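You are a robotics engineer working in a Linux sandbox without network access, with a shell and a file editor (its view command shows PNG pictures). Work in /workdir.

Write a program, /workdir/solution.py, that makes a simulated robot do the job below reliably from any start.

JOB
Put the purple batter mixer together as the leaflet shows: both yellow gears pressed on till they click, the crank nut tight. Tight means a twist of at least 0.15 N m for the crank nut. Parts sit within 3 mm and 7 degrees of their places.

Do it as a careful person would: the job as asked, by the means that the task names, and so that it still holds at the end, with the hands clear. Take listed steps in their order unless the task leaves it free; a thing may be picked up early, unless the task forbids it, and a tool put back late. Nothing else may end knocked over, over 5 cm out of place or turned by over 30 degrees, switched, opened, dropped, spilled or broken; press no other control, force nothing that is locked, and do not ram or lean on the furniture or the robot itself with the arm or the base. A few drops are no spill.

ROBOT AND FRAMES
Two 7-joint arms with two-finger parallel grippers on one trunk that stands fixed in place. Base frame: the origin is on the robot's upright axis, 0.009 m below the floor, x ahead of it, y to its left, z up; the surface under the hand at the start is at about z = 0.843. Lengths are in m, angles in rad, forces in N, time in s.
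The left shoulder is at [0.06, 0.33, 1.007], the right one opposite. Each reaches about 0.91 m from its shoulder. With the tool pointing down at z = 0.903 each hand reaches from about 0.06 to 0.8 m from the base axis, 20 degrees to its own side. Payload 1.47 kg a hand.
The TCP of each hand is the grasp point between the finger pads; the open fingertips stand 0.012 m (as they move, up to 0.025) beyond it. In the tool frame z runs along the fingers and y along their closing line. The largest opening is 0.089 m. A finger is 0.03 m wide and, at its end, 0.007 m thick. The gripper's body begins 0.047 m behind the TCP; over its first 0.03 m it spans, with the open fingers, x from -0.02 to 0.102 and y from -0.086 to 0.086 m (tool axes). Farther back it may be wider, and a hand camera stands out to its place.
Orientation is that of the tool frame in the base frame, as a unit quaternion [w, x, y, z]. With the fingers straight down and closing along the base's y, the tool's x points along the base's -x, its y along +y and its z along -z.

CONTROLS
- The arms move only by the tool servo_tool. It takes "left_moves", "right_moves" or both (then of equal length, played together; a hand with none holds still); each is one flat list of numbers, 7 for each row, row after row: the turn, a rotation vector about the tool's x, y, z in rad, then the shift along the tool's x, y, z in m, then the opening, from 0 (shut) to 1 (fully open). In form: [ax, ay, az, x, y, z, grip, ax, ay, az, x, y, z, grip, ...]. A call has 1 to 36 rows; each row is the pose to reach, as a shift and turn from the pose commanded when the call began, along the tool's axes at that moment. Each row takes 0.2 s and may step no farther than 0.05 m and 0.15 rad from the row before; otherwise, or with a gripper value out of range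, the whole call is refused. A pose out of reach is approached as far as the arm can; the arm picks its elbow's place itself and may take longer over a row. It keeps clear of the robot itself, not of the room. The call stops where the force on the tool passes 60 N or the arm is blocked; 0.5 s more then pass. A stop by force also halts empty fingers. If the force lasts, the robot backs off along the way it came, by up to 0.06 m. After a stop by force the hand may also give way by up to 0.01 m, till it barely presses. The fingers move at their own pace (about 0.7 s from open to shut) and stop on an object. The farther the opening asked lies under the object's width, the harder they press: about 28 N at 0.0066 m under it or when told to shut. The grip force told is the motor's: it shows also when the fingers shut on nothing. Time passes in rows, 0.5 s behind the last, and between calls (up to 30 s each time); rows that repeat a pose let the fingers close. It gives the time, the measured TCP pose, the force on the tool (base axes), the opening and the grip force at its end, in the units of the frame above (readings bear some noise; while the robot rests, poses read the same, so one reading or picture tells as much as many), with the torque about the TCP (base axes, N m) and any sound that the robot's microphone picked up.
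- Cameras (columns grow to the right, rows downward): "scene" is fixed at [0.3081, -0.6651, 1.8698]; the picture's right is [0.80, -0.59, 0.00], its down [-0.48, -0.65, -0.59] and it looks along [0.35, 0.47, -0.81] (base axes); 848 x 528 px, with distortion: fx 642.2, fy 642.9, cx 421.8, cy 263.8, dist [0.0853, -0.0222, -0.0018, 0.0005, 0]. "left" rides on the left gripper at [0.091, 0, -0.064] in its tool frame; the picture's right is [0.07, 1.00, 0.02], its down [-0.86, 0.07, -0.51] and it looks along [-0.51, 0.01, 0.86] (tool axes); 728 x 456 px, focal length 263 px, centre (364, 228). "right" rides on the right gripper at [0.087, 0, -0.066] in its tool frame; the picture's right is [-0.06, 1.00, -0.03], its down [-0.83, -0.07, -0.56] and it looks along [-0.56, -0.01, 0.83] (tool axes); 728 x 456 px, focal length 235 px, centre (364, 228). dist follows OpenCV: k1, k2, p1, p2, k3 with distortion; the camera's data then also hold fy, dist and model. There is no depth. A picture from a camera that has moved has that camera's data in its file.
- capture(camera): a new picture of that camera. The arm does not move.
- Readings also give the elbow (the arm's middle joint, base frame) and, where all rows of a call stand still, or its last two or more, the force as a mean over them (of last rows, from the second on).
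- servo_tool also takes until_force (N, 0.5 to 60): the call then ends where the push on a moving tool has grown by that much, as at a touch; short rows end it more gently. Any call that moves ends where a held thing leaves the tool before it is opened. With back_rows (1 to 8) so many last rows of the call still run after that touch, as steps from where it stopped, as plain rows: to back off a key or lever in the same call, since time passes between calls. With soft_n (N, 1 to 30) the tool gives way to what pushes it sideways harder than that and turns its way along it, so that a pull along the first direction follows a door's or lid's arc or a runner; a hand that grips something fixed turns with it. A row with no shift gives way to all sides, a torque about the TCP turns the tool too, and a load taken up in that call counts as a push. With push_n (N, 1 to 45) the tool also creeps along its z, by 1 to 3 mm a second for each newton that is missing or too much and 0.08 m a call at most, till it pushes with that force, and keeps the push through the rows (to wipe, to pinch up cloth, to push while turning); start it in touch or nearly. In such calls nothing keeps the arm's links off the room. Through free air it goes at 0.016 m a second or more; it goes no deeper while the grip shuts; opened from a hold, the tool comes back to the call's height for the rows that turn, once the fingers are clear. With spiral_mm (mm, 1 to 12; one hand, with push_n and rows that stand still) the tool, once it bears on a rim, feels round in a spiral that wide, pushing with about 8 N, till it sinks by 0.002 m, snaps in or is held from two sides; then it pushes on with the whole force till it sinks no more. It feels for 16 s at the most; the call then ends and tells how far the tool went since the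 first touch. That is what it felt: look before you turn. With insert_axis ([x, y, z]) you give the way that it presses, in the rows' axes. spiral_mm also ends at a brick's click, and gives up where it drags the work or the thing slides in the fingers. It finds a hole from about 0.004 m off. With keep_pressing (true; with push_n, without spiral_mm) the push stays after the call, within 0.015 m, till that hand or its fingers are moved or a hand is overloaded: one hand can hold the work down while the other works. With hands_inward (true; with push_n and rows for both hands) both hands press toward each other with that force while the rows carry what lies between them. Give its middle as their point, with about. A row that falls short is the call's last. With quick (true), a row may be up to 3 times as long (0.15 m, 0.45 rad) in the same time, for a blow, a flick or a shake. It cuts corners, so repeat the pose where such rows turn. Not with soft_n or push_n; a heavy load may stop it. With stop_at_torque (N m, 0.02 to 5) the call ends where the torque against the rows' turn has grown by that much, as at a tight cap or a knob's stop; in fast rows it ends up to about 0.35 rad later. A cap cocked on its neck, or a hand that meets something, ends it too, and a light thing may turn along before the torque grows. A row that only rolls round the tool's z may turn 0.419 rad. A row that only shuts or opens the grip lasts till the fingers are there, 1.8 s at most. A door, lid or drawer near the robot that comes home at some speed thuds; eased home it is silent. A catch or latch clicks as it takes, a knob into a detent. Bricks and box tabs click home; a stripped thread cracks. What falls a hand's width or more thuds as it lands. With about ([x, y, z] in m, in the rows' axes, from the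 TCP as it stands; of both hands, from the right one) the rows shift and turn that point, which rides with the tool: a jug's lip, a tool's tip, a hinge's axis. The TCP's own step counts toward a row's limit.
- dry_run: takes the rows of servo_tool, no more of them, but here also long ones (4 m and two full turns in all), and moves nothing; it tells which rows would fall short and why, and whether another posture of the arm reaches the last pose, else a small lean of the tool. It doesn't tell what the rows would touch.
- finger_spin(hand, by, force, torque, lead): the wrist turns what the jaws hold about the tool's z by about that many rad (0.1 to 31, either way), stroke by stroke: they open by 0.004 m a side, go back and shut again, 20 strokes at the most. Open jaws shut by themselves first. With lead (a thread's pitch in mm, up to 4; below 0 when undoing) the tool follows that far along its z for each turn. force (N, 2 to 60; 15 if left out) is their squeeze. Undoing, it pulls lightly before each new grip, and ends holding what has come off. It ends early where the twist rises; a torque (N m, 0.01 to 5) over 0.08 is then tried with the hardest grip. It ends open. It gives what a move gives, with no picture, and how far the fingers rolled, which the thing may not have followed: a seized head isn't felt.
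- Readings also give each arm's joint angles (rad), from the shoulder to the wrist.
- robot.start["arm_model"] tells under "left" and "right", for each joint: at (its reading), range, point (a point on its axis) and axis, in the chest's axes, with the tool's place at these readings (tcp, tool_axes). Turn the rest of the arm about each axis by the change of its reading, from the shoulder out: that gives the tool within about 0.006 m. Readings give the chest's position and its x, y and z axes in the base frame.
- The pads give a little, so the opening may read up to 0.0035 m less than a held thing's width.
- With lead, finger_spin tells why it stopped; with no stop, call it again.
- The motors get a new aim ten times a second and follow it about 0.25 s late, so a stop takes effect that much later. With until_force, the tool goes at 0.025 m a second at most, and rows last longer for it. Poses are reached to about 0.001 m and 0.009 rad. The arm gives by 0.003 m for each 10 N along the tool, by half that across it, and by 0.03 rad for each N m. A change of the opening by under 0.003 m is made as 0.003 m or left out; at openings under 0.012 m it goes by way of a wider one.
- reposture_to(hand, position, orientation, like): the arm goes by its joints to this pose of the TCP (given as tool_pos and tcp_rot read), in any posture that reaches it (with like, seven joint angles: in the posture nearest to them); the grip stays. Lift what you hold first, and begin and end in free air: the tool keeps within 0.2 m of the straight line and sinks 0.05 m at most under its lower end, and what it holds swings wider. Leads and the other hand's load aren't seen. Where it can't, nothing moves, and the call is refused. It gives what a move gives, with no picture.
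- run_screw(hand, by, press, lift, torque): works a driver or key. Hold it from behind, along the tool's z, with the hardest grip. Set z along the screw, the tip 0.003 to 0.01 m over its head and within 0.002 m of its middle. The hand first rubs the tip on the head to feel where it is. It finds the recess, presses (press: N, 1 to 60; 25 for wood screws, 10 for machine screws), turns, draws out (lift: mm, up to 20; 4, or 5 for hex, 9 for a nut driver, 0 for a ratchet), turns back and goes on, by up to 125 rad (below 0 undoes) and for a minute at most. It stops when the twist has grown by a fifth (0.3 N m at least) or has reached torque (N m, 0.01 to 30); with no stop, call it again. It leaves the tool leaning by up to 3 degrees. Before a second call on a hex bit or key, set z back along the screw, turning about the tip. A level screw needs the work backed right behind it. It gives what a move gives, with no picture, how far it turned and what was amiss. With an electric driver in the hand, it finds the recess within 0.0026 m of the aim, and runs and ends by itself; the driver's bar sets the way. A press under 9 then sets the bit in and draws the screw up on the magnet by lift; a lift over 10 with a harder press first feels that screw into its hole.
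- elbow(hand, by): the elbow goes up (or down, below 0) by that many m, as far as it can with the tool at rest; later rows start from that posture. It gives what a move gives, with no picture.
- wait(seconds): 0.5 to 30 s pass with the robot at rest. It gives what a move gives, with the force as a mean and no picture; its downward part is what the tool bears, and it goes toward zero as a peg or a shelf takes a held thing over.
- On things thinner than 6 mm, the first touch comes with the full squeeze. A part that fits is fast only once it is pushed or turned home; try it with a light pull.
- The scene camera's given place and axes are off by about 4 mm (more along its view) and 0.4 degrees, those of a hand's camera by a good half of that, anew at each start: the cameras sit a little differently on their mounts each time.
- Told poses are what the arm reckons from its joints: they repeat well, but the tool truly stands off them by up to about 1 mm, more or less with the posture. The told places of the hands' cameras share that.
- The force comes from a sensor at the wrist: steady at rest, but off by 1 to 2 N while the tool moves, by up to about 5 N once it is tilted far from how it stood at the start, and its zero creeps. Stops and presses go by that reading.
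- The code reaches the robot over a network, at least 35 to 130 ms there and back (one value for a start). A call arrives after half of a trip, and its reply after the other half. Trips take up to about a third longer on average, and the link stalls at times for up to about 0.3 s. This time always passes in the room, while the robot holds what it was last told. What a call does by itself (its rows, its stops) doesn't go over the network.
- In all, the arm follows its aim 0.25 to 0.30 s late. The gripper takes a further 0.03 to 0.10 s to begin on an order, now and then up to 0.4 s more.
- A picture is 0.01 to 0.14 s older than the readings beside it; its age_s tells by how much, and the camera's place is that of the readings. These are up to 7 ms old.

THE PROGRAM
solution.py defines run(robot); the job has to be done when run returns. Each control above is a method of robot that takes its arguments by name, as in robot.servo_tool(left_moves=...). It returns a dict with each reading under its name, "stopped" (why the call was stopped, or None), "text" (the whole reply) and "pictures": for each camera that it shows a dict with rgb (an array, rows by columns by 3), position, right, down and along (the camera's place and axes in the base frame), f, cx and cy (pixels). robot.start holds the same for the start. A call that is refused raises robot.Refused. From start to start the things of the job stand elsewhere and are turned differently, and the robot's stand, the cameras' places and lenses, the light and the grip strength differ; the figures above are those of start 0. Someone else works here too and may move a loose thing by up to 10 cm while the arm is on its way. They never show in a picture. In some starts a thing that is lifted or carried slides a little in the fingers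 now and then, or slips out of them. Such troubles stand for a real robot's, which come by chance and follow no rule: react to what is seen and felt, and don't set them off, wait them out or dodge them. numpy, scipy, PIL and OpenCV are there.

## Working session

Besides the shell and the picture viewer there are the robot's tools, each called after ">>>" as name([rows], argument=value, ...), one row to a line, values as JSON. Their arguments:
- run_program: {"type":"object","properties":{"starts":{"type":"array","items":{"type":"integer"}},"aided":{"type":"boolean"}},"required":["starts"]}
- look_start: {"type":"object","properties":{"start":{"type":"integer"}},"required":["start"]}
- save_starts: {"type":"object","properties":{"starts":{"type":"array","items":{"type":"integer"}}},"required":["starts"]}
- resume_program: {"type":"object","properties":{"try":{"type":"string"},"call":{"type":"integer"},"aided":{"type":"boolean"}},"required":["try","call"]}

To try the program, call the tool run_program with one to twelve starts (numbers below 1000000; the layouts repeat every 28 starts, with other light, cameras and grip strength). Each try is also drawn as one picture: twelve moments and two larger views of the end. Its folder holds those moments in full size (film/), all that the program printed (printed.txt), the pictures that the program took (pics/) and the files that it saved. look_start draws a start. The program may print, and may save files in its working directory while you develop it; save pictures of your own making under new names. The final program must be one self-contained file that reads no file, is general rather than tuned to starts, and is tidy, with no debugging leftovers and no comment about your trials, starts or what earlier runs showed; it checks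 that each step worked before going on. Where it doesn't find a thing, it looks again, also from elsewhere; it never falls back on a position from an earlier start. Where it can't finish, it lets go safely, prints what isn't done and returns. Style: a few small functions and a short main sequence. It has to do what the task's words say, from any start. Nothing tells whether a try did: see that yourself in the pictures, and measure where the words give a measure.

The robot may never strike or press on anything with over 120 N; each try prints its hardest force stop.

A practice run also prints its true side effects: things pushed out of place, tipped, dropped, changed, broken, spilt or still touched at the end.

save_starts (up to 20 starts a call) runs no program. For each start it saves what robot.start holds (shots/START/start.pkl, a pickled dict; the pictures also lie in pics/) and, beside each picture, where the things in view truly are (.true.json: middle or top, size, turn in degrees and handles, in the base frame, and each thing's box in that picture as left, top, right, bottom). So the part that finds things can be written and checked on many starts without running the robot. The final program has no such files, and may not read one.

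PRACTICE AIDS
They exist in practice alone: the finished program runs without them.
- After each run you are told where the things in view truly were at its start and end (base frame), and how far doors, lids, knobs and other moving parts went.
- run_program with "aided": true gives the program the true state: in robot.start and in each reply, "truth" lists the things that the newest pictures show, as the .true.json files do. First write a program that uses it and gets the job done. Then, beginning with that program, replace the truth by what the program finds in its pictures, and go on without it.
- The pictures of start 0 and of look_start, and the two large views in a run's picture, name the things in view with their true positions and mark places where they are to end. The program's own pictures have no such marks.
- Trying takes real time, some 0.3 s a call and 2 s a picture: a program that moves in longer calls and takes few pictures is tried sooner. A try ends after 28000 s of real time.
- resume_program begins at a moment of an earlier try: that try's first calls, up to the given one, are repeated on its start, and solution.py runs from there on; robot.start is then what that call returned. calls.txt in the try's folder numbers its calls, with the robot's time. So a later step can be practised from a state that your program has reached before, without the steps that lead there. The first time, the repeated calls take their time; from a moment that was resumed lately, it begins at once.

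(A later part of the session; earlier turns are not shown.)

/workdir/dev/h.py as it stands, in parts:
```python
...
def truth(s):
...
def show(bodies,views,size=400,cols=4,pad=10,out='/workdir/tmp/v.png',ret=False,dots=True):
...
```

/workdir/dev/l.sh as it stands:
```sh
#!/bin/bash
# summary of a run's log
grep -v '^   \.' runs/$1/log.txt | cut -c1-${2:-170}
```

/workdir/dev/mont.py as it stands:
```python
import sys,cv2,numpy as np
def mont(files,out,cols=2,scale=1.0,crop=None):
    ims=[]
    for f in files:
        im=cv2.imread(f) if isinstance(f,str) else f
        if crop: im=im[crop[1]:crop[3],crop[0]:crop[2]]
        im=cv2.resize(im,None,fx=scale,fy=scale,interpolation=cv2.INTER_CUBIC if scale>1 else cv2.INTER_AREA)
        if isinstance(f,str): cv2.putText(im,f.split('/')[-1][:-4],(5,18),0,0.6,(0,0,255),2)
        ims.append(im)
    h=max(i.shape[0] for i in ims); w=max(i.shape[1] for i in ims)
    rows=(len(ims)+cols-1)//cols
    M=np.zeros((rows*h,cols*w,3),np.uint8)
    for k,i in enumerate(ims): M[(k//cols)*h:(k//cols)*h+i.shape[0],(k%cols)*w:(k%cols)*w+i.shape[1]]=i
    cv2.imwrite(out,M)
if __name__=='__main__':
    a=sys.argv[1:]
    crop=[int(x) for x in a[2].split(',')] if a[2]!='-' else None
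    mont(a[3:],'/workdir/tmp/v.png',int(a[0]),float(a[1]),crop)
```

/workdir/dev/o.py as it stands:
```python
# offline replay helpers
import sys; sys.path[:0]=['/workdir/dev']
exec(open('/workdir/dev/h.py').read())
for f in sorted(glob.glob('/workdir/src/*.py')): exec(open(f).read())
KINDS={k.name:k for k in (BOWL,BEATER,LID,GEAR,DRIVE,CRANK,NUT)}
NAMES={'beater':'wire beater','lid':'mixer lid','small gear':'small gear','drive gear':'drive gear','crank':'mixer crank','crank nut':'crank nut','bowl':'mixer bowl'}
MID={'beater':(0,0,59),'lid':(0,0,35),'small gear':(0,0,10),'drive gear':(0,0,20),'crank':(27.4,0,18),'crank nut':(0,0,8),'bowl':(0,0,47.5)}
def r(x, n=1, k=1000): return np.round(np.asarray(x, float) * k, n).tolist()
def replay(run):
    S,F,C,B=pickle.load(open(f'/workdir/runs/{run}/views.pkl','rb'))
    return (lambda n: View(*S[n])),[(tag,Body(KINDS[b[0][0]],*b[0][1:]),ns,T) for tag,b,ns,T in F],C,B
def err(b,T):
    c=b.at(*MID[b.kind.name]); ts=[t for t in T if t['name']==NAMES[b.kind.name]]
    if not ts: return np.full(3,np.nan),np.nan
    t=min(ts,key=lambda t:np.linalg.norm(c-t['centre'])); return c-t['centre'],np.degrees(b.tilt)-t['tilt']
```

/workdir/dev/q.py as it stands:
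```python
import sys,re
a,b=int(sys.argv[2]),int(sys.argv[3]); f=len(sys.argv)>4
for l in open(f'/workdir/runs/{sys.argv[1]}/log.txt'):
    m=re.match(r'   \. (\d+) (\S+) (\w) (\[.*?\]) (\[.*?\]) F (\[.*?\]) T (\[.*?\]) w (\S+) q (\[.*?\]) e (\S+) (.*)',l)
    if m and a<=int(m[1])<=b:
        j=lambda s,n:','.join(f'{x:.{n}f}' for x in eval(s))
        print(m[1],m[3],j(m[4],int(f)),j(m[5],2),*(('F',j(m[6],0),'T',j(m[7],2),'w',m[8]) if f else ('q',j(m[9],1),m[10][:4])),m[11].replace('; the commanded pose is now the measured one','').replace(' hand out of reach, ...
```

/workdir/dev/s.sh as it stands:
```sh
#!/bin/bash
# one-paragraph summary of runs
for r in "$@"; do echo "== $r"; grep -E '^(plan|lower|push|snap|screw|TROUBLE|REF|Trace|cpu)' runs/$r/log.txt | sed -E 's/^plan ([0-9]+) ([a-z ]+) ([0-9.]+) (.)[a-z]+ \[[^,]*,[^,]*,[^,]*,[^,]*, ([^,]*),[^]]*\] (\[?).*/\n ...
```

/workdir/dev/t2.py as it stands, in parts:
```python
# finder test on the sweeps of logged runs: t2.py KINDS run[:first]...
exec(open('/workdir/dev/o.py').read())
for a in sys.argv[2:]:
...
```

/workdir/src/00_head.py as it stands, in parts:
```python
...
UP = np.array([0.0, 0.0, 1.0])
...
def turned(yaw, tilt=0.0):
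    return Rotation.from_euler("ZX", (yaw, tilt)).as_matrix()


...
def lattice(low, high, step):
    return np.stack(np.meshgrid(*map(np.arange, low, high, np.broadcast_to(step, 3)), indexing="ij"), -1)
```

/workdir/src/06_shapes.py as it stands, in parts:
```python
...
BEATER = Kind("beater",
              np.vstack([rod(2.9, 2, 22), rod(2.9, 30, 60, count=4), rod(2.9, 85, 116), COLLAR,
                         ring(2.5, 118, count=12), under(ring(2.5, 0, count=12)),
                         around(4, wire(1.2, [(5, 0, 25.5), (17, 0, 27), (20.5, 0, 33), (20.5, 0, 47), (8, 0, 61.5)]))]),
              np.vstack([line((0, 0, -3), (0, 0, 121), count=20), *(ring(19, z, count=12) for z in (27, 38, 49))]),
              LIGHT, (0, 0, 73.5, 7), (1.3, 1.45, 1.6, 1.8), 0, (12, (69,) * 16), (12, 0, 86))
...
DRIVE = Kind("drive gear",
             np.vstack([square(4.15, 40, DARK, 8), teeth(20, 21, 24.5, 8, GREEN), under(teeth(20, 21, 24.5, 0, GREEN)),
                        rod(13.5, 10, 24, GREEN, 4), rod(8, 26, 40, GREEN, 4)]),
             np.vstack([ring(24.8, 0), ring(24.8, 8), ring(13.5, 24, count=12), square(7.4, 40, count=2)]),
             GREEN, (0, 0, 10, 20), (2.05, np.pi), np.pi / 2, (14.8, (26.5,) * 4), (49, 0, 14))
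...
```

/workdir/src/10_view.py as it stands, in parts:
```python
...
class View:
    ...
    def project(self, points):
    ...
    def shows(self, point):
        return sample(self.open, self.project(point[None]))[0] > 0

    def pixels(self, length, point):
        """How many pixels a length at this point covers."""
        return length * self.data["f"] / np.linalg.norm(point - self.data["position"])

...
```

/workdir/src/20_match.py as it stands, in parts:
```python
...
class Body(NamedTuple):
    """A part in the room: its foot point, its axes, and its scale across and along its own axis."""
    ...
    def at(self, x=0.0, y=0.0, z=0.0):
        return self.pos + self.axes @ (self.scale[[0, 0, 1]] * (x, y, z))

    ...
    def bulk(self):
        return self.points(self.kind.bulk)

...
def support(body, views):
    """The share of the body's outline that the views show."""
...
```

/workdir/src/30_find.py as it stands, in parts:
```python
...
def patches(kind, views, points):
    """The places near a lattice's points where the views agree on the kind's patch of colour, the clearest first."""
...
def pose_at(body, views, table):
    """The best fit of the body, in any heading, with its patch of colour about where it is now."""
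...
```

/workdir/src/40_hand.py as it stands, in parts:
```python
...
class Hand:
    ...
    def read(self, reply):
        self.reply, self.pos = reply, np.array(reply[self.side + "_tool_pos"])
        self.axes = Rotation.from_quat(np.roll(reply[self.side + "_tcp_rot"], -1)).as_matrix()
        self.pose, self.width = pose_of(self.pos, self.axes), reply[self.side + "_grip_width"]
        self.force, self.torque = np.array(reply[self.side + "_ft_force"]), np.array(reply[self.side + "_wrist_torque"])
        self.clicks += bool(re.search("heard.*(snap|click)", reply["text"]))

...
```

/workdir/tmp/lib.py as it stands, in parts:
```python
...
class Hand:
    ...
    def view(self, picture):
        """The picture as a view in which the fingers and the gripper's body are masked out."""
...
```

>>> run_program(starts=[15,12,19,21], aided=true)

```text
start 15: the program ran to its end; ended at 1134 s after 665 calls; force stops 0; side effects: none; picture: runs/024_start15/film.png
truly, at the start (base frame, m): mixer bowl middle [0.456, -0.176, 0.9], turned 160.0 degrees; wire beater middle [0.665, -0.161, 0.912], turned -135.0 degrees; wire beater middle [0.543, 0.165, 0.912], turned -111.0 degrees; mixer lid middle [0.67, -0.311, 0.887], turned 172.0 degrees; drive gear middle [0.694, 0.097, 0.872], turned -91.0 degrees; mixer crank middle [0.696, -0.46, 0.87], turned -22.0 degrees; small gear middle [0.502, -0.346, 0.862], turned -67.0 degrees; small gear middle [0.448, 0.042, 0.862], turned -136.0 degrees; crank nut middle [0.372, 0.113, 0.86], turned 12.0 degrees; beater holder middle [0.578, 0.021, 0.867], turned -128.0 degrees; tumbler middle [0.508, 0.351, 0.899], turned 100.0 degrees; coffee crock middle [0.4, -0.546, 0.941], turned 160.0 degrees
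truly, at the end (base frame, m): mixer bowl middle [0.459, -0.173, 0.9], turned 158.0 degrees; mixer lid middle [0.459, -0.174, 0.977], turned -24.0 degrees; drive gear middle [0.576, 0.12, 0.868], turned -41.0 degrees; mixer crank middle [0.696, -0.46, 0.87], turned -22.0 degrees; small gear middle [0.425, -0.159, 0.968], turned -11.0 degrees; small gear middle [0.493, -0.188, 0.968], turned 95.0 degrees; crank nut middle [0.372, 0.113, 0.86], turned 12.0 degrees; coffee crock middle [0.4, -0.546, 0.941], turned 160.0 degrees; tumbler middle [0.508, 0.351, 0.899], turned 100.0 degrees
Looking again, since the beater doesn't find its way in.
Looking again, since the fingers didn't get the small gear.
Looking again, since the part slipped out of the fingers.
Looking again, since the drive gear isn't to be seen.
Looking again, since the drive gear isn't to be seen.
Looking again, since the drive gear isn't to be seen.
Not fitted: drive gear, crank, crank nut

start 12: the program ran to its end; ended at 1456 s after 695 calls; force stops 0; side effects: none; picture: runs/024_start12/film.png
truly, at the start (base frame, m): mixer bowl middle [0.725, -0.069, 0.787], turned -73.0 degrees; wire beater middle [0.765, 0.069, 0.756], turned 17.0 degrees; wire beater middle [0.587, -0.014, 0.756], turned 138.0 degrees; mixer lid middle [0.585, -0.323, 0.775], turned 47.0 degrees; drive gear middle [0.768, 0.228, 0.761], turned 115.0 degrees; mixer crank middle [0.555, -0.116, 0.759], turned -145.0 degrees; small gear middle [0.457, -0.159, 0.751], turned 66.0 degrees; small gear middle [0.929, -0.331, 0.751], turned 50.0 degrees; crank nut middle [0.606, 0.277, 0.749], turned 5.0 degrees; coffee crock middle [0.544, 0.431, 0.825], turned -105.0 degrees; beater holder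 middle [0.593, 0.117, 0.756], turned -126.0 degrees
truly, at the end (base frame, m): mixer bowl middle [0.725, -0.069, 0.787], turned -73.0 degrees; wire beater middle [0.765, 0.069, 0.756], turned 17.0 degrees; wire beater middle [0.734, -0.103, 0.803], turned 45.0 degrees; mixer lid middle [0.585, -0.323, 0.775], turned 47.0 degrees; drive gear middle [0.768, 0.228, 0.761], turned 115.0 degrees; mixer crank middle [0.555, -0.116, 0.759], turned -145.0 degrees; small gear middle [0.457, -0.159, 0.751], turned 66.0 degrees; small gear middle [0.929, -0.331, 0.751], turned 50.0 degrees; crank nut middle [0.606, 0.277, 0.749], turned 5.0 degrees; coffee crock middle [0.544, 0.431, 0.825], turned -105.0 degrees
Looking again, since no hand can get at the beater.
Looking again, since no hand can get at the beater.
Looking again, since no hand can get at the beater.
Looking again, since no hand can get at the beater.
Looking again, since no hand can get at the beater.
Looking again, since no hand can get at the beater.
Not fitted: beater, lid, small gear, small gear, drive gear, crank, crank nut

start 19: the program ran to its end; ended at 2076 s after 1074 calls; force stops 0; side effects: none; picture: runs/024_start19/film.png
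truly, at the start (base frame, m): mixer bowl middle [0.495, 0.014, 0.749], turned -92.0 degrees; wire beater middle [0.749, 0.247, 0.723], turned -67.0 degrees; wire beater middle [0.558, 0.339, 0.721], turned -122.0 degrees; mixer lid middle [0.552, -0.194, 0.738], turned -72.0 degrees; drive gear middle [0.709, -0.065, 0.725], turned 16.0 degrees; mixer crank middle [0.617, 0.207, 0.723], turned -65.0 degrees; small gear middle [0.642, 0.07, 0.716], turned 27.0 degrees; small gear middle [0.379, 0.254, 0.716], turned -127.0 degrees; crank nut middle [0.815, -0.081, 0.714], turned 59.0 degrees; beater holder middle [0.694, 0.275, 0.721], turned -58.0 degrees; plastic beaker middle [0.485, -0.449, 0.77], turned -140.0 degrees
truly, at the end (base frame, m): mixer bowl middle [0.497, 0.012, 0.749], turned -93.0 degrees; mixer lid middle [0.496, 0.012, 0.816], turned 86.0 degrees; drive gear middle [0.497, 0.013, 0.817], turned 80.0 degrees; mixer crank middle [0.491, -0.014, 0.835], turned -101.0 degrees; small gear middle [0.499, 0.046, 0.808], turned -46.0 degrees; small gear middle [0.494, -0.021, 0.808], turned 163.0 degrees; crank nut middle [0.496, 0.012, 0.842], turned -64.0 degrees; plastic beaker middle [0.485, -0.449, 0.77], turned -140.0 degrees
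Looking again, since the fingers met something beside the beater.
Looking again, since the fingers met something beside the beater.
Looking again, since the fingers met something beside the beater.
Looking again, since the fingers met something beside the beater.
Looking again, since the fingers met something beside the beater.
The mixer is put together.

start 21: the program ran to its end; ended at 1204 s after 605 calls; force stops 0; side effects: none; picture: runs/024_start21/film.png
truly, at the start (base frame, m): mixer bowl middle [0.584, 0.1, 0.892], turned 82.0 degrees; wire beater middle [0.551, 0.37, 0.916], turned -93.0 degrees; wire beater middle [0.672, 0.335, 0.904], turned 173.0 degrees; mixer lid middle [0.465, -0.202, 0.88], turned 31.0 degrees; drive gear middle [0.664, 0.21, 0.865], turned -58.0 degrees; mixer crank middle [0.733, 0.079, 0.863], turned -71.0 degrees; small gear middle [0.456, 0.124, 0.855], turned 165.0 degrees; small gear middle [0.438, -0.04, 0.855], turned -83.0 degrees; crank nut middle [0.726, -0.328, 0.853], turned 23.0 degrees; plastic bottle middle [0.695, -0.165, 0.944], turned 61.0 degrees; beater holder middle [0.554, 0.363, 0.86], turned -127.0 degrees; tumbler middle [0.442, -0.44, 0.892], turned -88.0 degrees
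truly, at the end (base frame, m): mixer bowl middle [0.587, 0.101, 0.892], turned 81.0 degrees; wire beater middle [0.593, 0.139, 0.909], turned -31.0 degrees; mixer lid middle [0.588, 0.102, 0.968], turned -97.0 degrees; drive gear middle [0.588, 0.103, 0.969], turned -18.0 degrees; mixer crank middle [0.578, 0.074, 0.99], turned -109.0 degrees; small gear middle [0.583, 0.065, 0.959], turned -154.0 degrees; small gear middle [0.593, 0.14, 0.959], turned -79.0 degrees; crank nut middle [0.588, 0.102, 0.998], turned 132.0 degrees; tumbler middle [0.442, -0.44, 0.892], turned -88.0 degrees; beater holder middle [0.554, 0.363, 0.86], turned -127.0 degrees
The mixer is put together.
```

```bash
cd /workdir; bash dev/s.sh 024_start{15,12,19,21}
```

```text
== 024_start15
 115 beater c0.3 r 0.12 TROUBLE 180 the beater doesn't find its way in | 234 beater c0.6 l 0.25 lower 0.2 home 0.3 | 274 beater c4.5 r 1.0 lower -0.8 home 0.1 | 318 lid c0.4 r 0.0 lower 0.0 home 0.2 | 357 small gear c0.5 r 0.0 TROUBLE 373 the fingers didn't get the small gear | 419 small gear c0.6 r 0.0 lower 1.5 snap_on -3.3 | 458 small gear c4.6 r 0.0 lower 1.2 snap_on -3.2 | 498 drive gear c4.8 l 0.12> TROUBLE 522 the part slipped out of the fingers TROUBLE 572 the drive gear isn't to be seen TROUBLE 621 the drive gear isn't to be seen TROUBLE 663 the drive gear isn't to be seen cpu 135.59193182 
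cal [0.2, 0.0, 0.7] skew -1.5 skew -1.1 skew -1.1 skew -1.1 
== 024_start12
 121 beater c1.3 l -0.6 | 139 beater c13.5 l -0.6> | 154 beater c7.2 l -0.6> TROUBLE 168 no hand can get at the beater | 218 beater c7.1 l -0.6> TROUBLE 235 no hand can get at the beater | 281 beater c1.4 l -0.6 | 300 beater c13.6 l -0.6> | 316 beater c7.2 l -0.6> TROUBLE 331 no hand can get at the beater | 378 beater c5.2 l -0.6 | 396 beater c7.2 l -0.6> TROUBLE 412 no hand can get at the beater | 462 beater c1.4 l -0.6 | 481 beater c14.9 r 0.0> | 502 beater c2.1 l -0.6 | 520 beater c7.0 l -0.6> TROUBLE 534 no hand can get at the beater | 582 beater c1.3 l -0.6 | 600 beater c13.5 l -0.6> | 616 beater c7.0 l -0.6> | 642 beater c1.6 r 1.16 lower -1.1 home -1.0 TROUBLE 690 no hand can get at the beater cpu 339.98490918 
cal [-0.1, 0.4, 0.4] skew 0.0 skew 0.0 skew 0.0 skew 0.0 
== 024_start19
 113 beater c5.5 l 0.0> | 139 beater c1.1 r 1.0 lower 3.7 home 2.3 | 207 beater c13.1 l 0.3 TROUBLE 229 the fingers met something beside the beater | 286 beater c13.2 l 0.3> | 306 beater c13.0 l 0.6 TROUBLE 322 the fingers met something beside the beater | 379 beater c13.7 l 0.3> TROUBLE 399 the fingers met something beside the beater | 454 beater c15.3 l 0.8 TROUBLE 475 the fingers met something beside the beater | 532 beater c15.3 l 0.8 TROUBLE 554 the fingers met something beside the beater | 612 beater c15.5 l 0.8 lower 1.4 home 2.4 | 658 lid c0.2 r 0.0 lower 1.1 home 1.3 | 706 small gear c0.6 l 0.0 lower -0.9 snap_on -2.1 | 754 small gear c0.6 r 0.0 lower 1.4 snap_on -0.6 | 803 drive gear c2.4 r 0.0 lower 2.3 home 2.3 | 847 crank c5.4 r 0.65> | 873 crank c0.6 l 0.0 lower 0.6 home 0.5 | 915 crank nut c7.3 r 1.0> | 947 crank nut c2.0 l 0.0 lower 7.7 screw_on -2.9 cpu 229.869556692 
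cal [0.7, -0.9, -0.1] skew -0.5 skew -0.3 skew 1.6 skew -2.2 
== 024_start21
 115 crank c5.4 l 0.25> | 144 beater c0.2 l 0.0 lower -1.8 home -1.8 | 182 beater c0.5 l 0.0 lower -1.3 home -1.3 | 220 lid c1.3 l 0.0 lower 7.8 home 2.6 | 259 small gear c0.6 l 0.0 lower 0.8 snap_on -0.6 | 295 small gear c5.3 r 0.65> | 325 small gear c0.5 l 0.0 lower 1.3 snap_on -0.2 | 367 drive gear c0.9 l 0.0 lower -1.0 home -1.0 | 411 crank c1.2 l 0.0 lower 0.4 home 0.6 | 448 crank nut c5.5 r 0.12> | 481 crank nut c1.4 l 0.0 lower 6.1 screw_on -3.3 cpu 67.397410854 
cal [0.7, 0.0, 0.6] skew 1.9 skew 1.4 skew 0.7 skew 1.4 
```

```bash
cd /workdir && bash dev/l.sh 024_start15 | grep -v '^stock' | sed -n '2,7p;21,24p;36,41p' | cut -c1-190; python3 dev/q.py 024_start15 128 134 f | cut -c1-120;  python3 dev/q.py 024_start15 369 373 f | cut -c1-120; python3 dev/q.py 024_start15 514 522 f | cut -c1-160;  python3 dev/mont.py 4 1.1 - runs/024_start15/fits/02[789].png runs/024_start15/fits/030.png
```

```text
calibrated 852.1 bowl at [456.0, -176.0, 901.0] yaw -20 tilt 0 ERR [0.2, 0.0, 0.7] true yaw 160.0 tilt 0 [1.071, 1.024] [[0.2, 2.7, -0.2, -4.2, -1.9, 0.3], [-2.3, 0.9, -0
plan 115 beater 0.3 right [0.66, -0.16, 0.95, 0.0, 0.12, 0.0] 
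part [25, 26, 27] beater at [665.0, -162.0, 912.0] yaw 89 tilt 0 ERR [-0.0, -0.5, -0.0] true yaw -135.0 tilt 0 moved [0.9, 0.1, 0.1] 0.61
mixer [28, 29, 30] bowl at [457.0, -176.0, 901.0] yaw -20 tilt 0 ERR [0.9, -0.2, 0.9] true yaw 160.0 tilt 0 moved 0.8 skew 0.0 0.89
held 30 beater at [490.0, -190.0, 1026.0] yaw 55 tilt 0 ERR [-26.1, 16.6, 33.8] true yaw -161.0 tilt 27 slid [0.1, 1.5, -1.0] [0.0, 0.5, -1.0] 0.19
TROUBLE 180 the beater doesn't find its way in
plan 318 lid 0.4 right [0.67, -0.31, 0.91, 4.71, 0.0, 0.0] 
part [55, 56, 57] lid at [670.0, -312.0, 890.0] yaw 171 tilt 0 ERR [-0.1, -1.3, 2.5] true yaw 172.0 tilt 0 moved [1.0, -0.5, -0.1] 0.80
mixer [58, 59, 60] bowl at [459.0, -174.0, 901.0] yaw -22 tilt 0 ERR [0.6, -0.9, 0.7] true yaw 158.0 tilt 0 moved 0.7 skew 0.0 0.67
held 60 lid at [459.0, -174.0, 1028.0] yaw -24 tilt 0 ERR [-0.2, -0.0, 1.8] true yaw -24.0 tilt 0 slid [0.2, -0.2, 0.8] [-0.2, 0.6, 34.9] 0.69
snap_on 456 [0.9, 0.3, -3.3]
plan 458 small gear 4.6 right [0.49, -0.29, 0.89, 4.71, 0.0, 0.0] 
part [82, 83, 84] small gear at [487.0, -291.0, 863.0] yaw 96 tilt 0 ERR [-0.0, -1.2, 0.9] true yaw -65.0 tilt 0 moved [1.0, -0.5, -0.4] 0.74
mixer [85, 86, 87] bowl at [459.0, -175.0, 901.0] yaw -24 tilt 0 ERR [0.9, -2.2, 1.4] true yaw 158.0 tilt 0 moved 1.5 skew -1.5 0.69
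held 87 small gear at [425.0, -160.0, 1041.0] yaw 157 tilt 0 ERR [0.2, -1.5, 1.7] true yaw -11.0 tilt 0 slid [-0.0, 0.8, -0.1] [0.0, -0.0, 15.9] 0.14
lower 489 [0.2, 0.2, 1.2]
128 r 660.9,-161.5,1021.8 0.00,0.12,0.00 F 0,0,0 T 0.00,0.06,0.01 w 30.8 
129 r 662.1,-162.1,1012.0 0.00,0.12,0.00 F 0,0,0 T 0.00,0.00,0.00 w 30.8 
130 r 662.7,-161.7,979.2 0.00,0.12,0.00 F -0,-0,0 T 0.02,-0.02,0.01 w 30.8 
131 r 662.7,-161.5,949.3 0.00,0.12,0.00 F -0,-0,0 T 0.06,-0.01,0.02 w 30.8 
132 r 662.7,-161.6,949.2 0.00,0.12,0.00 F 0,-0,0 T 0.06,-0.01,0.02 w 12.8 
133 r 662.9,-161.1,989.3 0.00,0.12,0.00 F 0,0,-0 T 0.01,0.02,0.01 w 12.4 
134 r 649.8,-164.8,1071.5 -0.00,0.12,0.00 F -0,0,-0 T 0.02,-0.01,-0.01 w 6.0 
370 r 501.5,-345.7,923.9 -0.78,-0.00,0.00 F 0,0,-0 T 0.00,0.02,0.01 w 34.4 
371 r 502.4,-345.8,914.0 -0.78,-0.00,0.00 F 0,0,-0 T -0.01,0.02,0.01 w 34.4 
372 r 502.2,-346.3,887.3 -0.78,-0.00,-0.00 F 0,0,0 T 0.00,-0.02,0.02 w 34.4 
373 r 502.2,-346.2,887.3 -0.79,-0.00,-0.00 F 0,0,-0 T -0.04,-0.01,0.02 w 0.0 
514 l 690.3,96.0,943.2 -0.02,0.12,0.00 F 1,-0,0 T 0.01,0.10,0.02 w 27.2 
516 l 690.3,96.0,943.2 -0.02,0.12,0.00 F 1,-0,0 T 0.03,0.10,0.02 w 34.0 
517 l 689.7,96.4,934.0 -0.02,0.12,0.00 F 1,-0,1 T 0.06,0.12,0.03 w 34.0 
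518 l 690.1,96.4,906.3 -0.02,0.12,0.00 F 1,-0,0 T 0.04,0.10,0.02 w 34.0 
519 l 690.1,96.3,906.4 -0.02,0.12,0.00 F 1,-0,1 T 0.05,0.10,0.02 w 16.4 
520 l 689.7,97.0,946.0 -0.02,0.12,0.00 F 1,-0,0 T 0.05,0.11,0.02 w 16.4 
521 l 617.8,123.2,1051.6 -0.02,0.12,0.00 F 1,-0,0 T 0.06,0.10,0.02 w 16.4 
522 l 527.3,76.2,1052.4 -0.02,0.13,0.00 F 0,-1,1 T 0.08,0.07,0.03 w 0.0 ['heard: thud', 'stopped in row 5 (left hand): the held thing left the tool']
```

View /workdir/tmp/v.png

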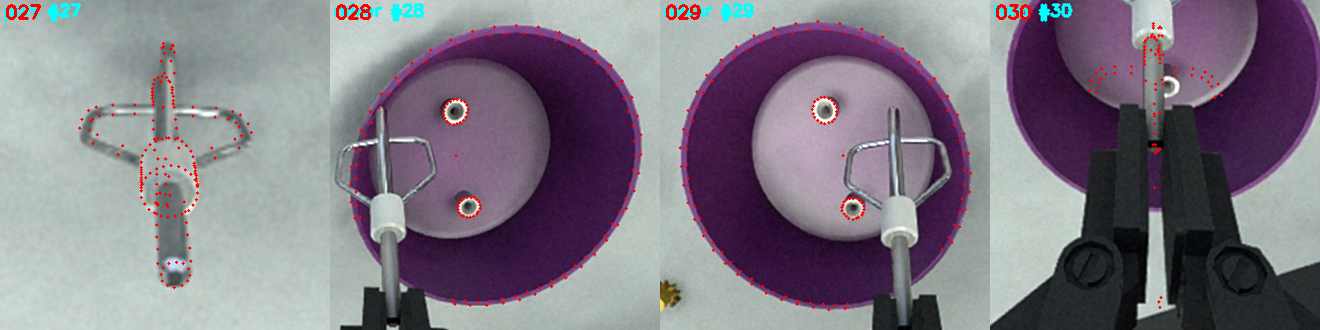

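```bash
cd /workdir && grep '^mixer' runs/024_start15/log.txt | tail -3 | cut -c1-20; cat > /tmp/d.py <<'E'
exec(open('/workdir/dev/o.py').read())
Vn,F,C,B=replay('024_start15'); f=[f for f in F if f[0]=='mixer'][-3]; V=[Vn(n) for n in f[2]]
bowl=f[1]; table=bowl.pos[2]; print([t for t in f[3] if t['name']=='drive gear'])
points = lattice((0.22,-.7, table + 0.008), (1.02,.7, table + 0.18), (0.006, 0.006, 0.01))
ims=[]
for k,mark in enumerate(itertools.islice(patches(DRIVE,V,points),1)):
    near=sorted((view for view in V if view.shows(mark)), key=lambda v: -v.pixels(1, mark))[:5]
    for tilt in (0,)+DRIVE.falls:
        body = Body(DRIVE, np.zeros(3), turned(0, tilt), bowl.scale); body = body._replace(pos=mark - body.mark)
        b=pose_at(body,near,table); print(tilt,r(body.bulk[:,2].min()-table),r(mark),r(b.mark),np.degrees(b.tilt),support(b,near))
        if tilt==2.05: ims+=show([b],near,250,5,20,ret=True)
mont(ims,'/workdir/tmp/v.png',5)
E
python3 /tmp/d.py
```

```text
mixer [91, 92, 93, 9
mixer [103, 104, 105
mixer [115, 116, 117
[{'name': 'drive gear', 'centre': [0.576, 0.12, 0.868], 'size': [0.053, 0.053, 0.041], 'yaw': -41.0, 'tilt': 120, 'foot_top_z': [0.835, 0.902]}]
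0 23.6 [564.6, 132.9, 885.8] [565.5, 131.8, 882.7] 8.537736462515939e-07 0.27382268164440193
2.05 11.2 [564.6, 132.9, 885.8] [569.2, 127.6, 879.6] 122.47659153300121 0.48797308635216696
3.141592653589793 3.1 [564.6, 132.9, 885.8] [561.8, 135.5, 884.7] 174.57996603089887 0.30761078491549465
```

View /workdir/tmp/v.png

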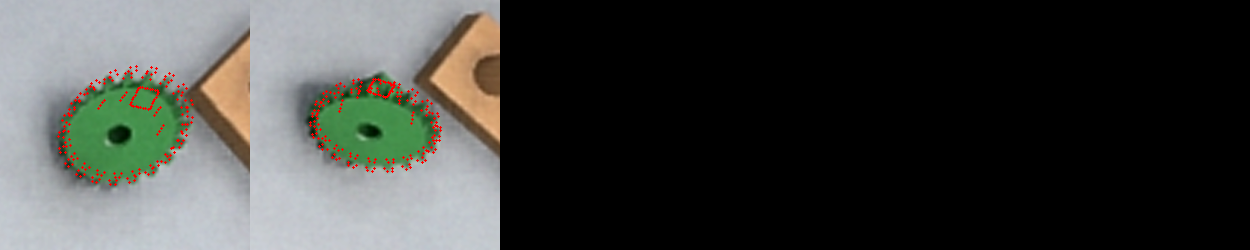

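```bash
cd /workdir && sed -i 's/V=\[Vn(n) for n in f\[2\]\]/V=[Vn(n) for n in range(91,103)]/' /tmp/d.py && python3 /tmp/d.py
```

```text
[{'name': 'drive gear', 'centre': [0.576, 0.12, 0.868], 'size': [0.053, 0.053, 0.041], 'yaw': -41.0, 'tilt': 120, 'foot_top_z': [0.835, 0.902]}]
0 11.1 [572.0, 124.3, 873.4] [576.2, 123.9, 864.8] 0.0 0.228670852427067
2.05 -1.3 [572.0, 124.3, 873.4] [569.0, 124.9, 874.4] 118.43330708923179 0.3357015274292642
3.141592653589793 -9.3 [572.0, 124.3, 873.4] [564.0, 124.6, 874.9] 177.19196800663843 0.1609390577136271
```

View /workdir/tmp/v.png

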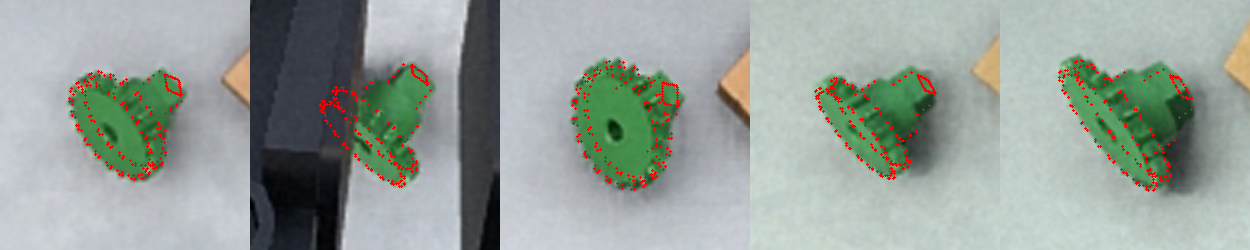

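```bash
cd /workdir
bash dev/l.sh 024_start12 | grep -v '^stock [dcsl]' | sed -n '5,13p;15,19p' | sed 's/\.0,/,/g; s/, /,/g' | cut -c1-170; echo; bash dev/l.sh 024_start19 | grep -v '^stock' | sed -n '3,13p' | sed 's/\.0,/,/g; s/, /,/g'| cut -c1-170; python3 dev/q.py 024_start19 228 229 f | cut -c1-100
```

```text
stock beater at [586,-14,757.0] yaw 125 tilt 104 ERR [-0.5,0.2,1.3] true yaw 138.0 tilt 102 0.57
stock beater at [753,101,764.0] yaw 41 tilt 81 ERR [-11.8,31.6,7.6] true yaw 17.0 tilt 102 0.34
plan 121 beater 1.3 left [0.74,0.13,0.79,1.95,-0.6,0.0] 
part [25,26,27] beater at [597,10,762.0] yaw 146 tilt 84 ERR [10.4,24.3,6.0] true yaw 138.0 tilt 102 moved [-144.2,-90.8,-2.1] 0.44
plan 139 beater 13.5 left [0.61,0.03,0.78,-2.07,-0.6,0.0] [0.46,0.08,0.8,-1.44,-0.6,0.0]
part [28,29,30] beater at [762,106,749.0] yaw -41 tilt 81 ERR [-3.4,36.7,-6.9] true yaw 17.0 tilt 102 moved [147.4,74.2,-12.2] 0.44
plan 154 beater 7.2 left [0.6,0,0.77,-2.3,-0.6,0.0] [0.49,0.03,0.79,-1.05,-0.6,0.0]
part [31,32,33] beater at [740,75,766.0] yaw -28 tilt 84 ERR [-25.1,6.2,9.7] true yaw 17.0 tilt 102 moved [135.7,68.4,13.0] 0.47
TROUBLE 168 no hand can get at the beater
stock beater at [587,-14,757.0] yaw -55 tilt 104 ERR [-0.4,0.1,1.4] true yaw 138.0 tilt 102 0.55
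stock beater at [825,115,751.0] yaw -177 tilt 90 ERR [60.3,46.4,-5.2] true yaw 17.0 tilt 102 0.35
plan 218 beater 7.1 left [0.6,0,0.77,-2.29,-0.6,0.0] [0.49,0.03,0.79,-1.04,-0.6,0.0]
part [46,47,48] beater at [748,88,770.0] yaw 172 tilt 74 ERR [-17,19.2,13.6] true yaw 17.0 tilt 102 moved [142.8,83,19.2] 0.56
TROUBLE 235 no hand can get at the beater

plan 113 beater 5.5 left [0.54,0.35,0.74,-0.55,0,0.0] [0.52,0.3,0.75,0.7,-0,0.0]
part [25,26,27] beater at [559,339,717.0] yaw 53 tilt 95 ERR [0.6,0.2,-3.8] true yaw -122.0 tilt 102 moved [-0.6,0.6,-0.1] 0.47
plan 139 beater 1.1 right [0.51,0.29,0.74,0.7,1,0.0] 
part [28,29,30] beater at [537,317,718.0] yaw 121 tilt 98 ERR [0.8,0.3,-3.4] true yaw -50.0 tilt 102 moved [0,0.5,-0.4] 0.60
mixer [31,32,33] bowl at [494,16,750.0] yaw 88 tilt 0 ERR [-0.9,2,0.5] true yaw -92.0 tilt 0 moved 3.3 skew 0.0 0.87
held 33 beater at [498,46,856.0] yaw 42 tilt 0 ERR [-2.1,1.1,5.0] true yaw 179.0 tilt 8 slid [0.3,-0.5,0.4] [15.6,0,18.6] 0.33
lower 197 [1,0,3.7]
push_home 205 [1.3,-1.1,2.3]
plan 207 beater 13.1 left [0.72,0.24,0.74,0.32,0.3,0.0] 
part [34,35,36] beater at [750,245,723.0] yaw -67 tilt 92 ERR [1,-1.7,0.4] true yaw -67.0 tilt 87 moved [-0.4,-0.1,-0.3] 0.55
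TROUBLE 229 the fingers met something beside the beater
228 l 723.3,234.5,775.8 0.37,0.30,-0.00 F -0,-0,0 T 0.05,-0.06,-0.01 w 29.7 
229 l 723.1,234.0,760.9 0.37,0.30,0.00 F -0,-0,-0 T 0.04,-0.08,0.00 w 29.7 ["stopped in row 14 (left
```

```bash
cd /workdir && python3 dev/mont.py 3 0.6 - runs/024_start12/pics/$(ls runs/024_start12/pics | grep png | sed -n '29p') runs/024_start12/pics/$(ls runs/024_start12/pics | grep png | sed -n '32p')  runs/024_start19/pics/$(ls runs/024_start19/pics | grep png | sed -n '38p'); cp tmp/v.png /tmp/a.png; python3 dev/mont.py 6 0.72 - runs/024_start12/fits/02[5-9].png runs/024_start12/fits/030.png runs/024_start19/fits/03[1-6].png; python3 -c "
import cv2,numpy as np
a=cv2.imread('/tmp/a.png');b=cv2.imread('tmp/v.png');w=min(a.shape[1],b.shape[1]);cv2.imwrite('tmp/v.png',np.vstack([a[:,:w],b[:,:w]]))"
```

```text
(no output)
```

View /workdir/tmp/v.png

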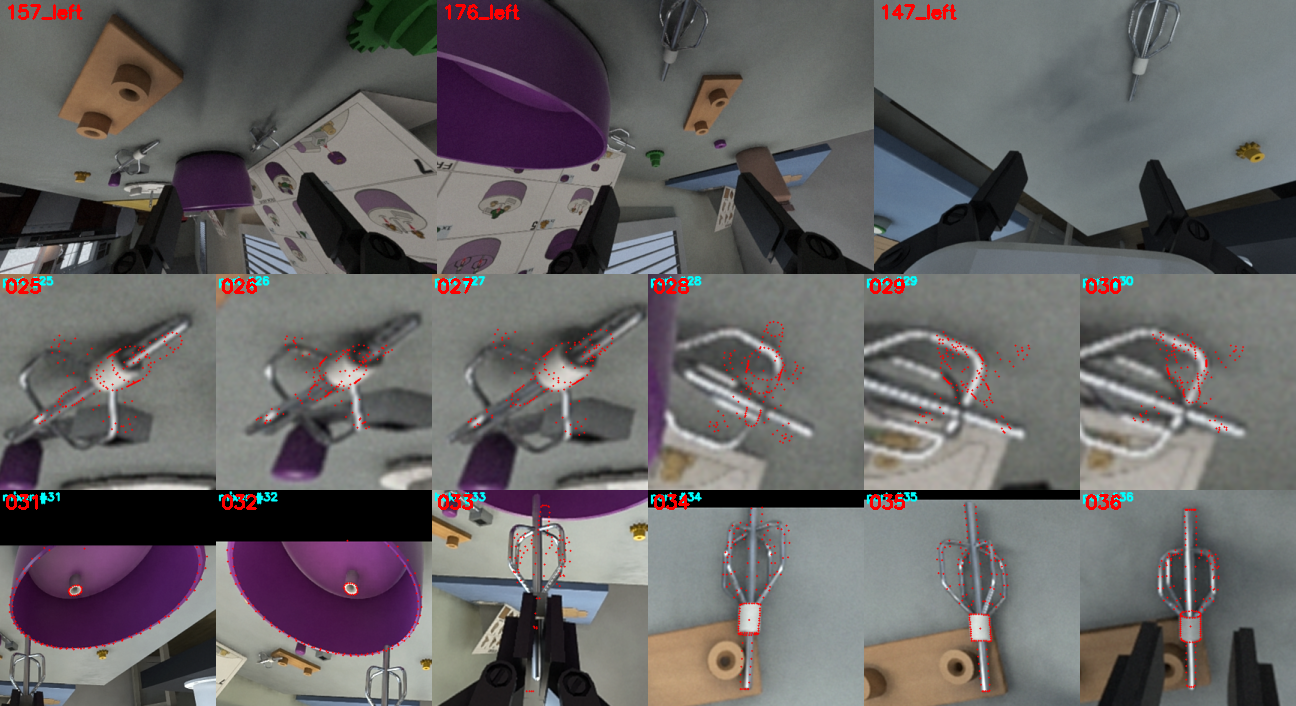

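```bash
cd /workdir
cat > /tmp/d.py <<'E'
exec(open('/workdir/dev/o.py').read())
Vn,F,C,B=replay('024_start12'); f=[f for f in F if f[0]=='mixer'][0]; V=[Vn(n) for n in range(5,17)]
bowl=f[1]; table=bowl.pos[2]
t=[t for t in truth(12)['wire beater'] if t['centre'][0]>.7][0]; print(t)
points = lattice((0.22,-.7, table + 0.008), (1.02,.7, table + 0.18), (0.006, 0.006, 0.01))
print([r(m-table*UP,0) for m in itertools.islice(patches(BEATER,V,points),14)])
b=Body(BEATER,np.zeros(3),turned(0,0),bowl.scale); b=b._replace(pos=t['centre']-b.at(z=59))
ims=[]
for v in V:
    c=v.project(np.array([t['centre']]))[0]; k=2.2
    ims.append(cv2.convertScaleAbs(cv2.warpAffine(v.data['rgb'][:,:,::-1],np.array([[k,0,105-k*c[0]],[0,k,105-k*c[1]]]),(210,210)),alpha=1.5))
mont(ims,'/workdir/tmp/v.png',6)
E
python3 /tmp/d.py
```

```text
{'name': 'wire beater', 'centre': [0.765, 0.069, 0.756], 'size': [0.037, 0.037, 0.113], 'yaw': 17.0, 'tilt': 102, 'foot_top_z': [0.726, 0.786], 'box': [326, 322, 367, 342]}
[[596.0, -1.0, 16.0], [728.0, -469.0, 97.0], [217.0, 376.0, 159.0], [217.0, 325.0, 159.0], [863.0, 169.0, 78.0], [623.0, -387.0, 16.0], [655.0, -354.0, 10.0], [516.0, -295.0, 16.0], [553.0, -254.0, 10.0], [542.0, -209.0, 109.0], [564.0, -21.0, 30.0], [753.0, 113.0, 23.0], [852.0, -204.0, 15.0], [750.0, 86.0, 31.0]]
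```

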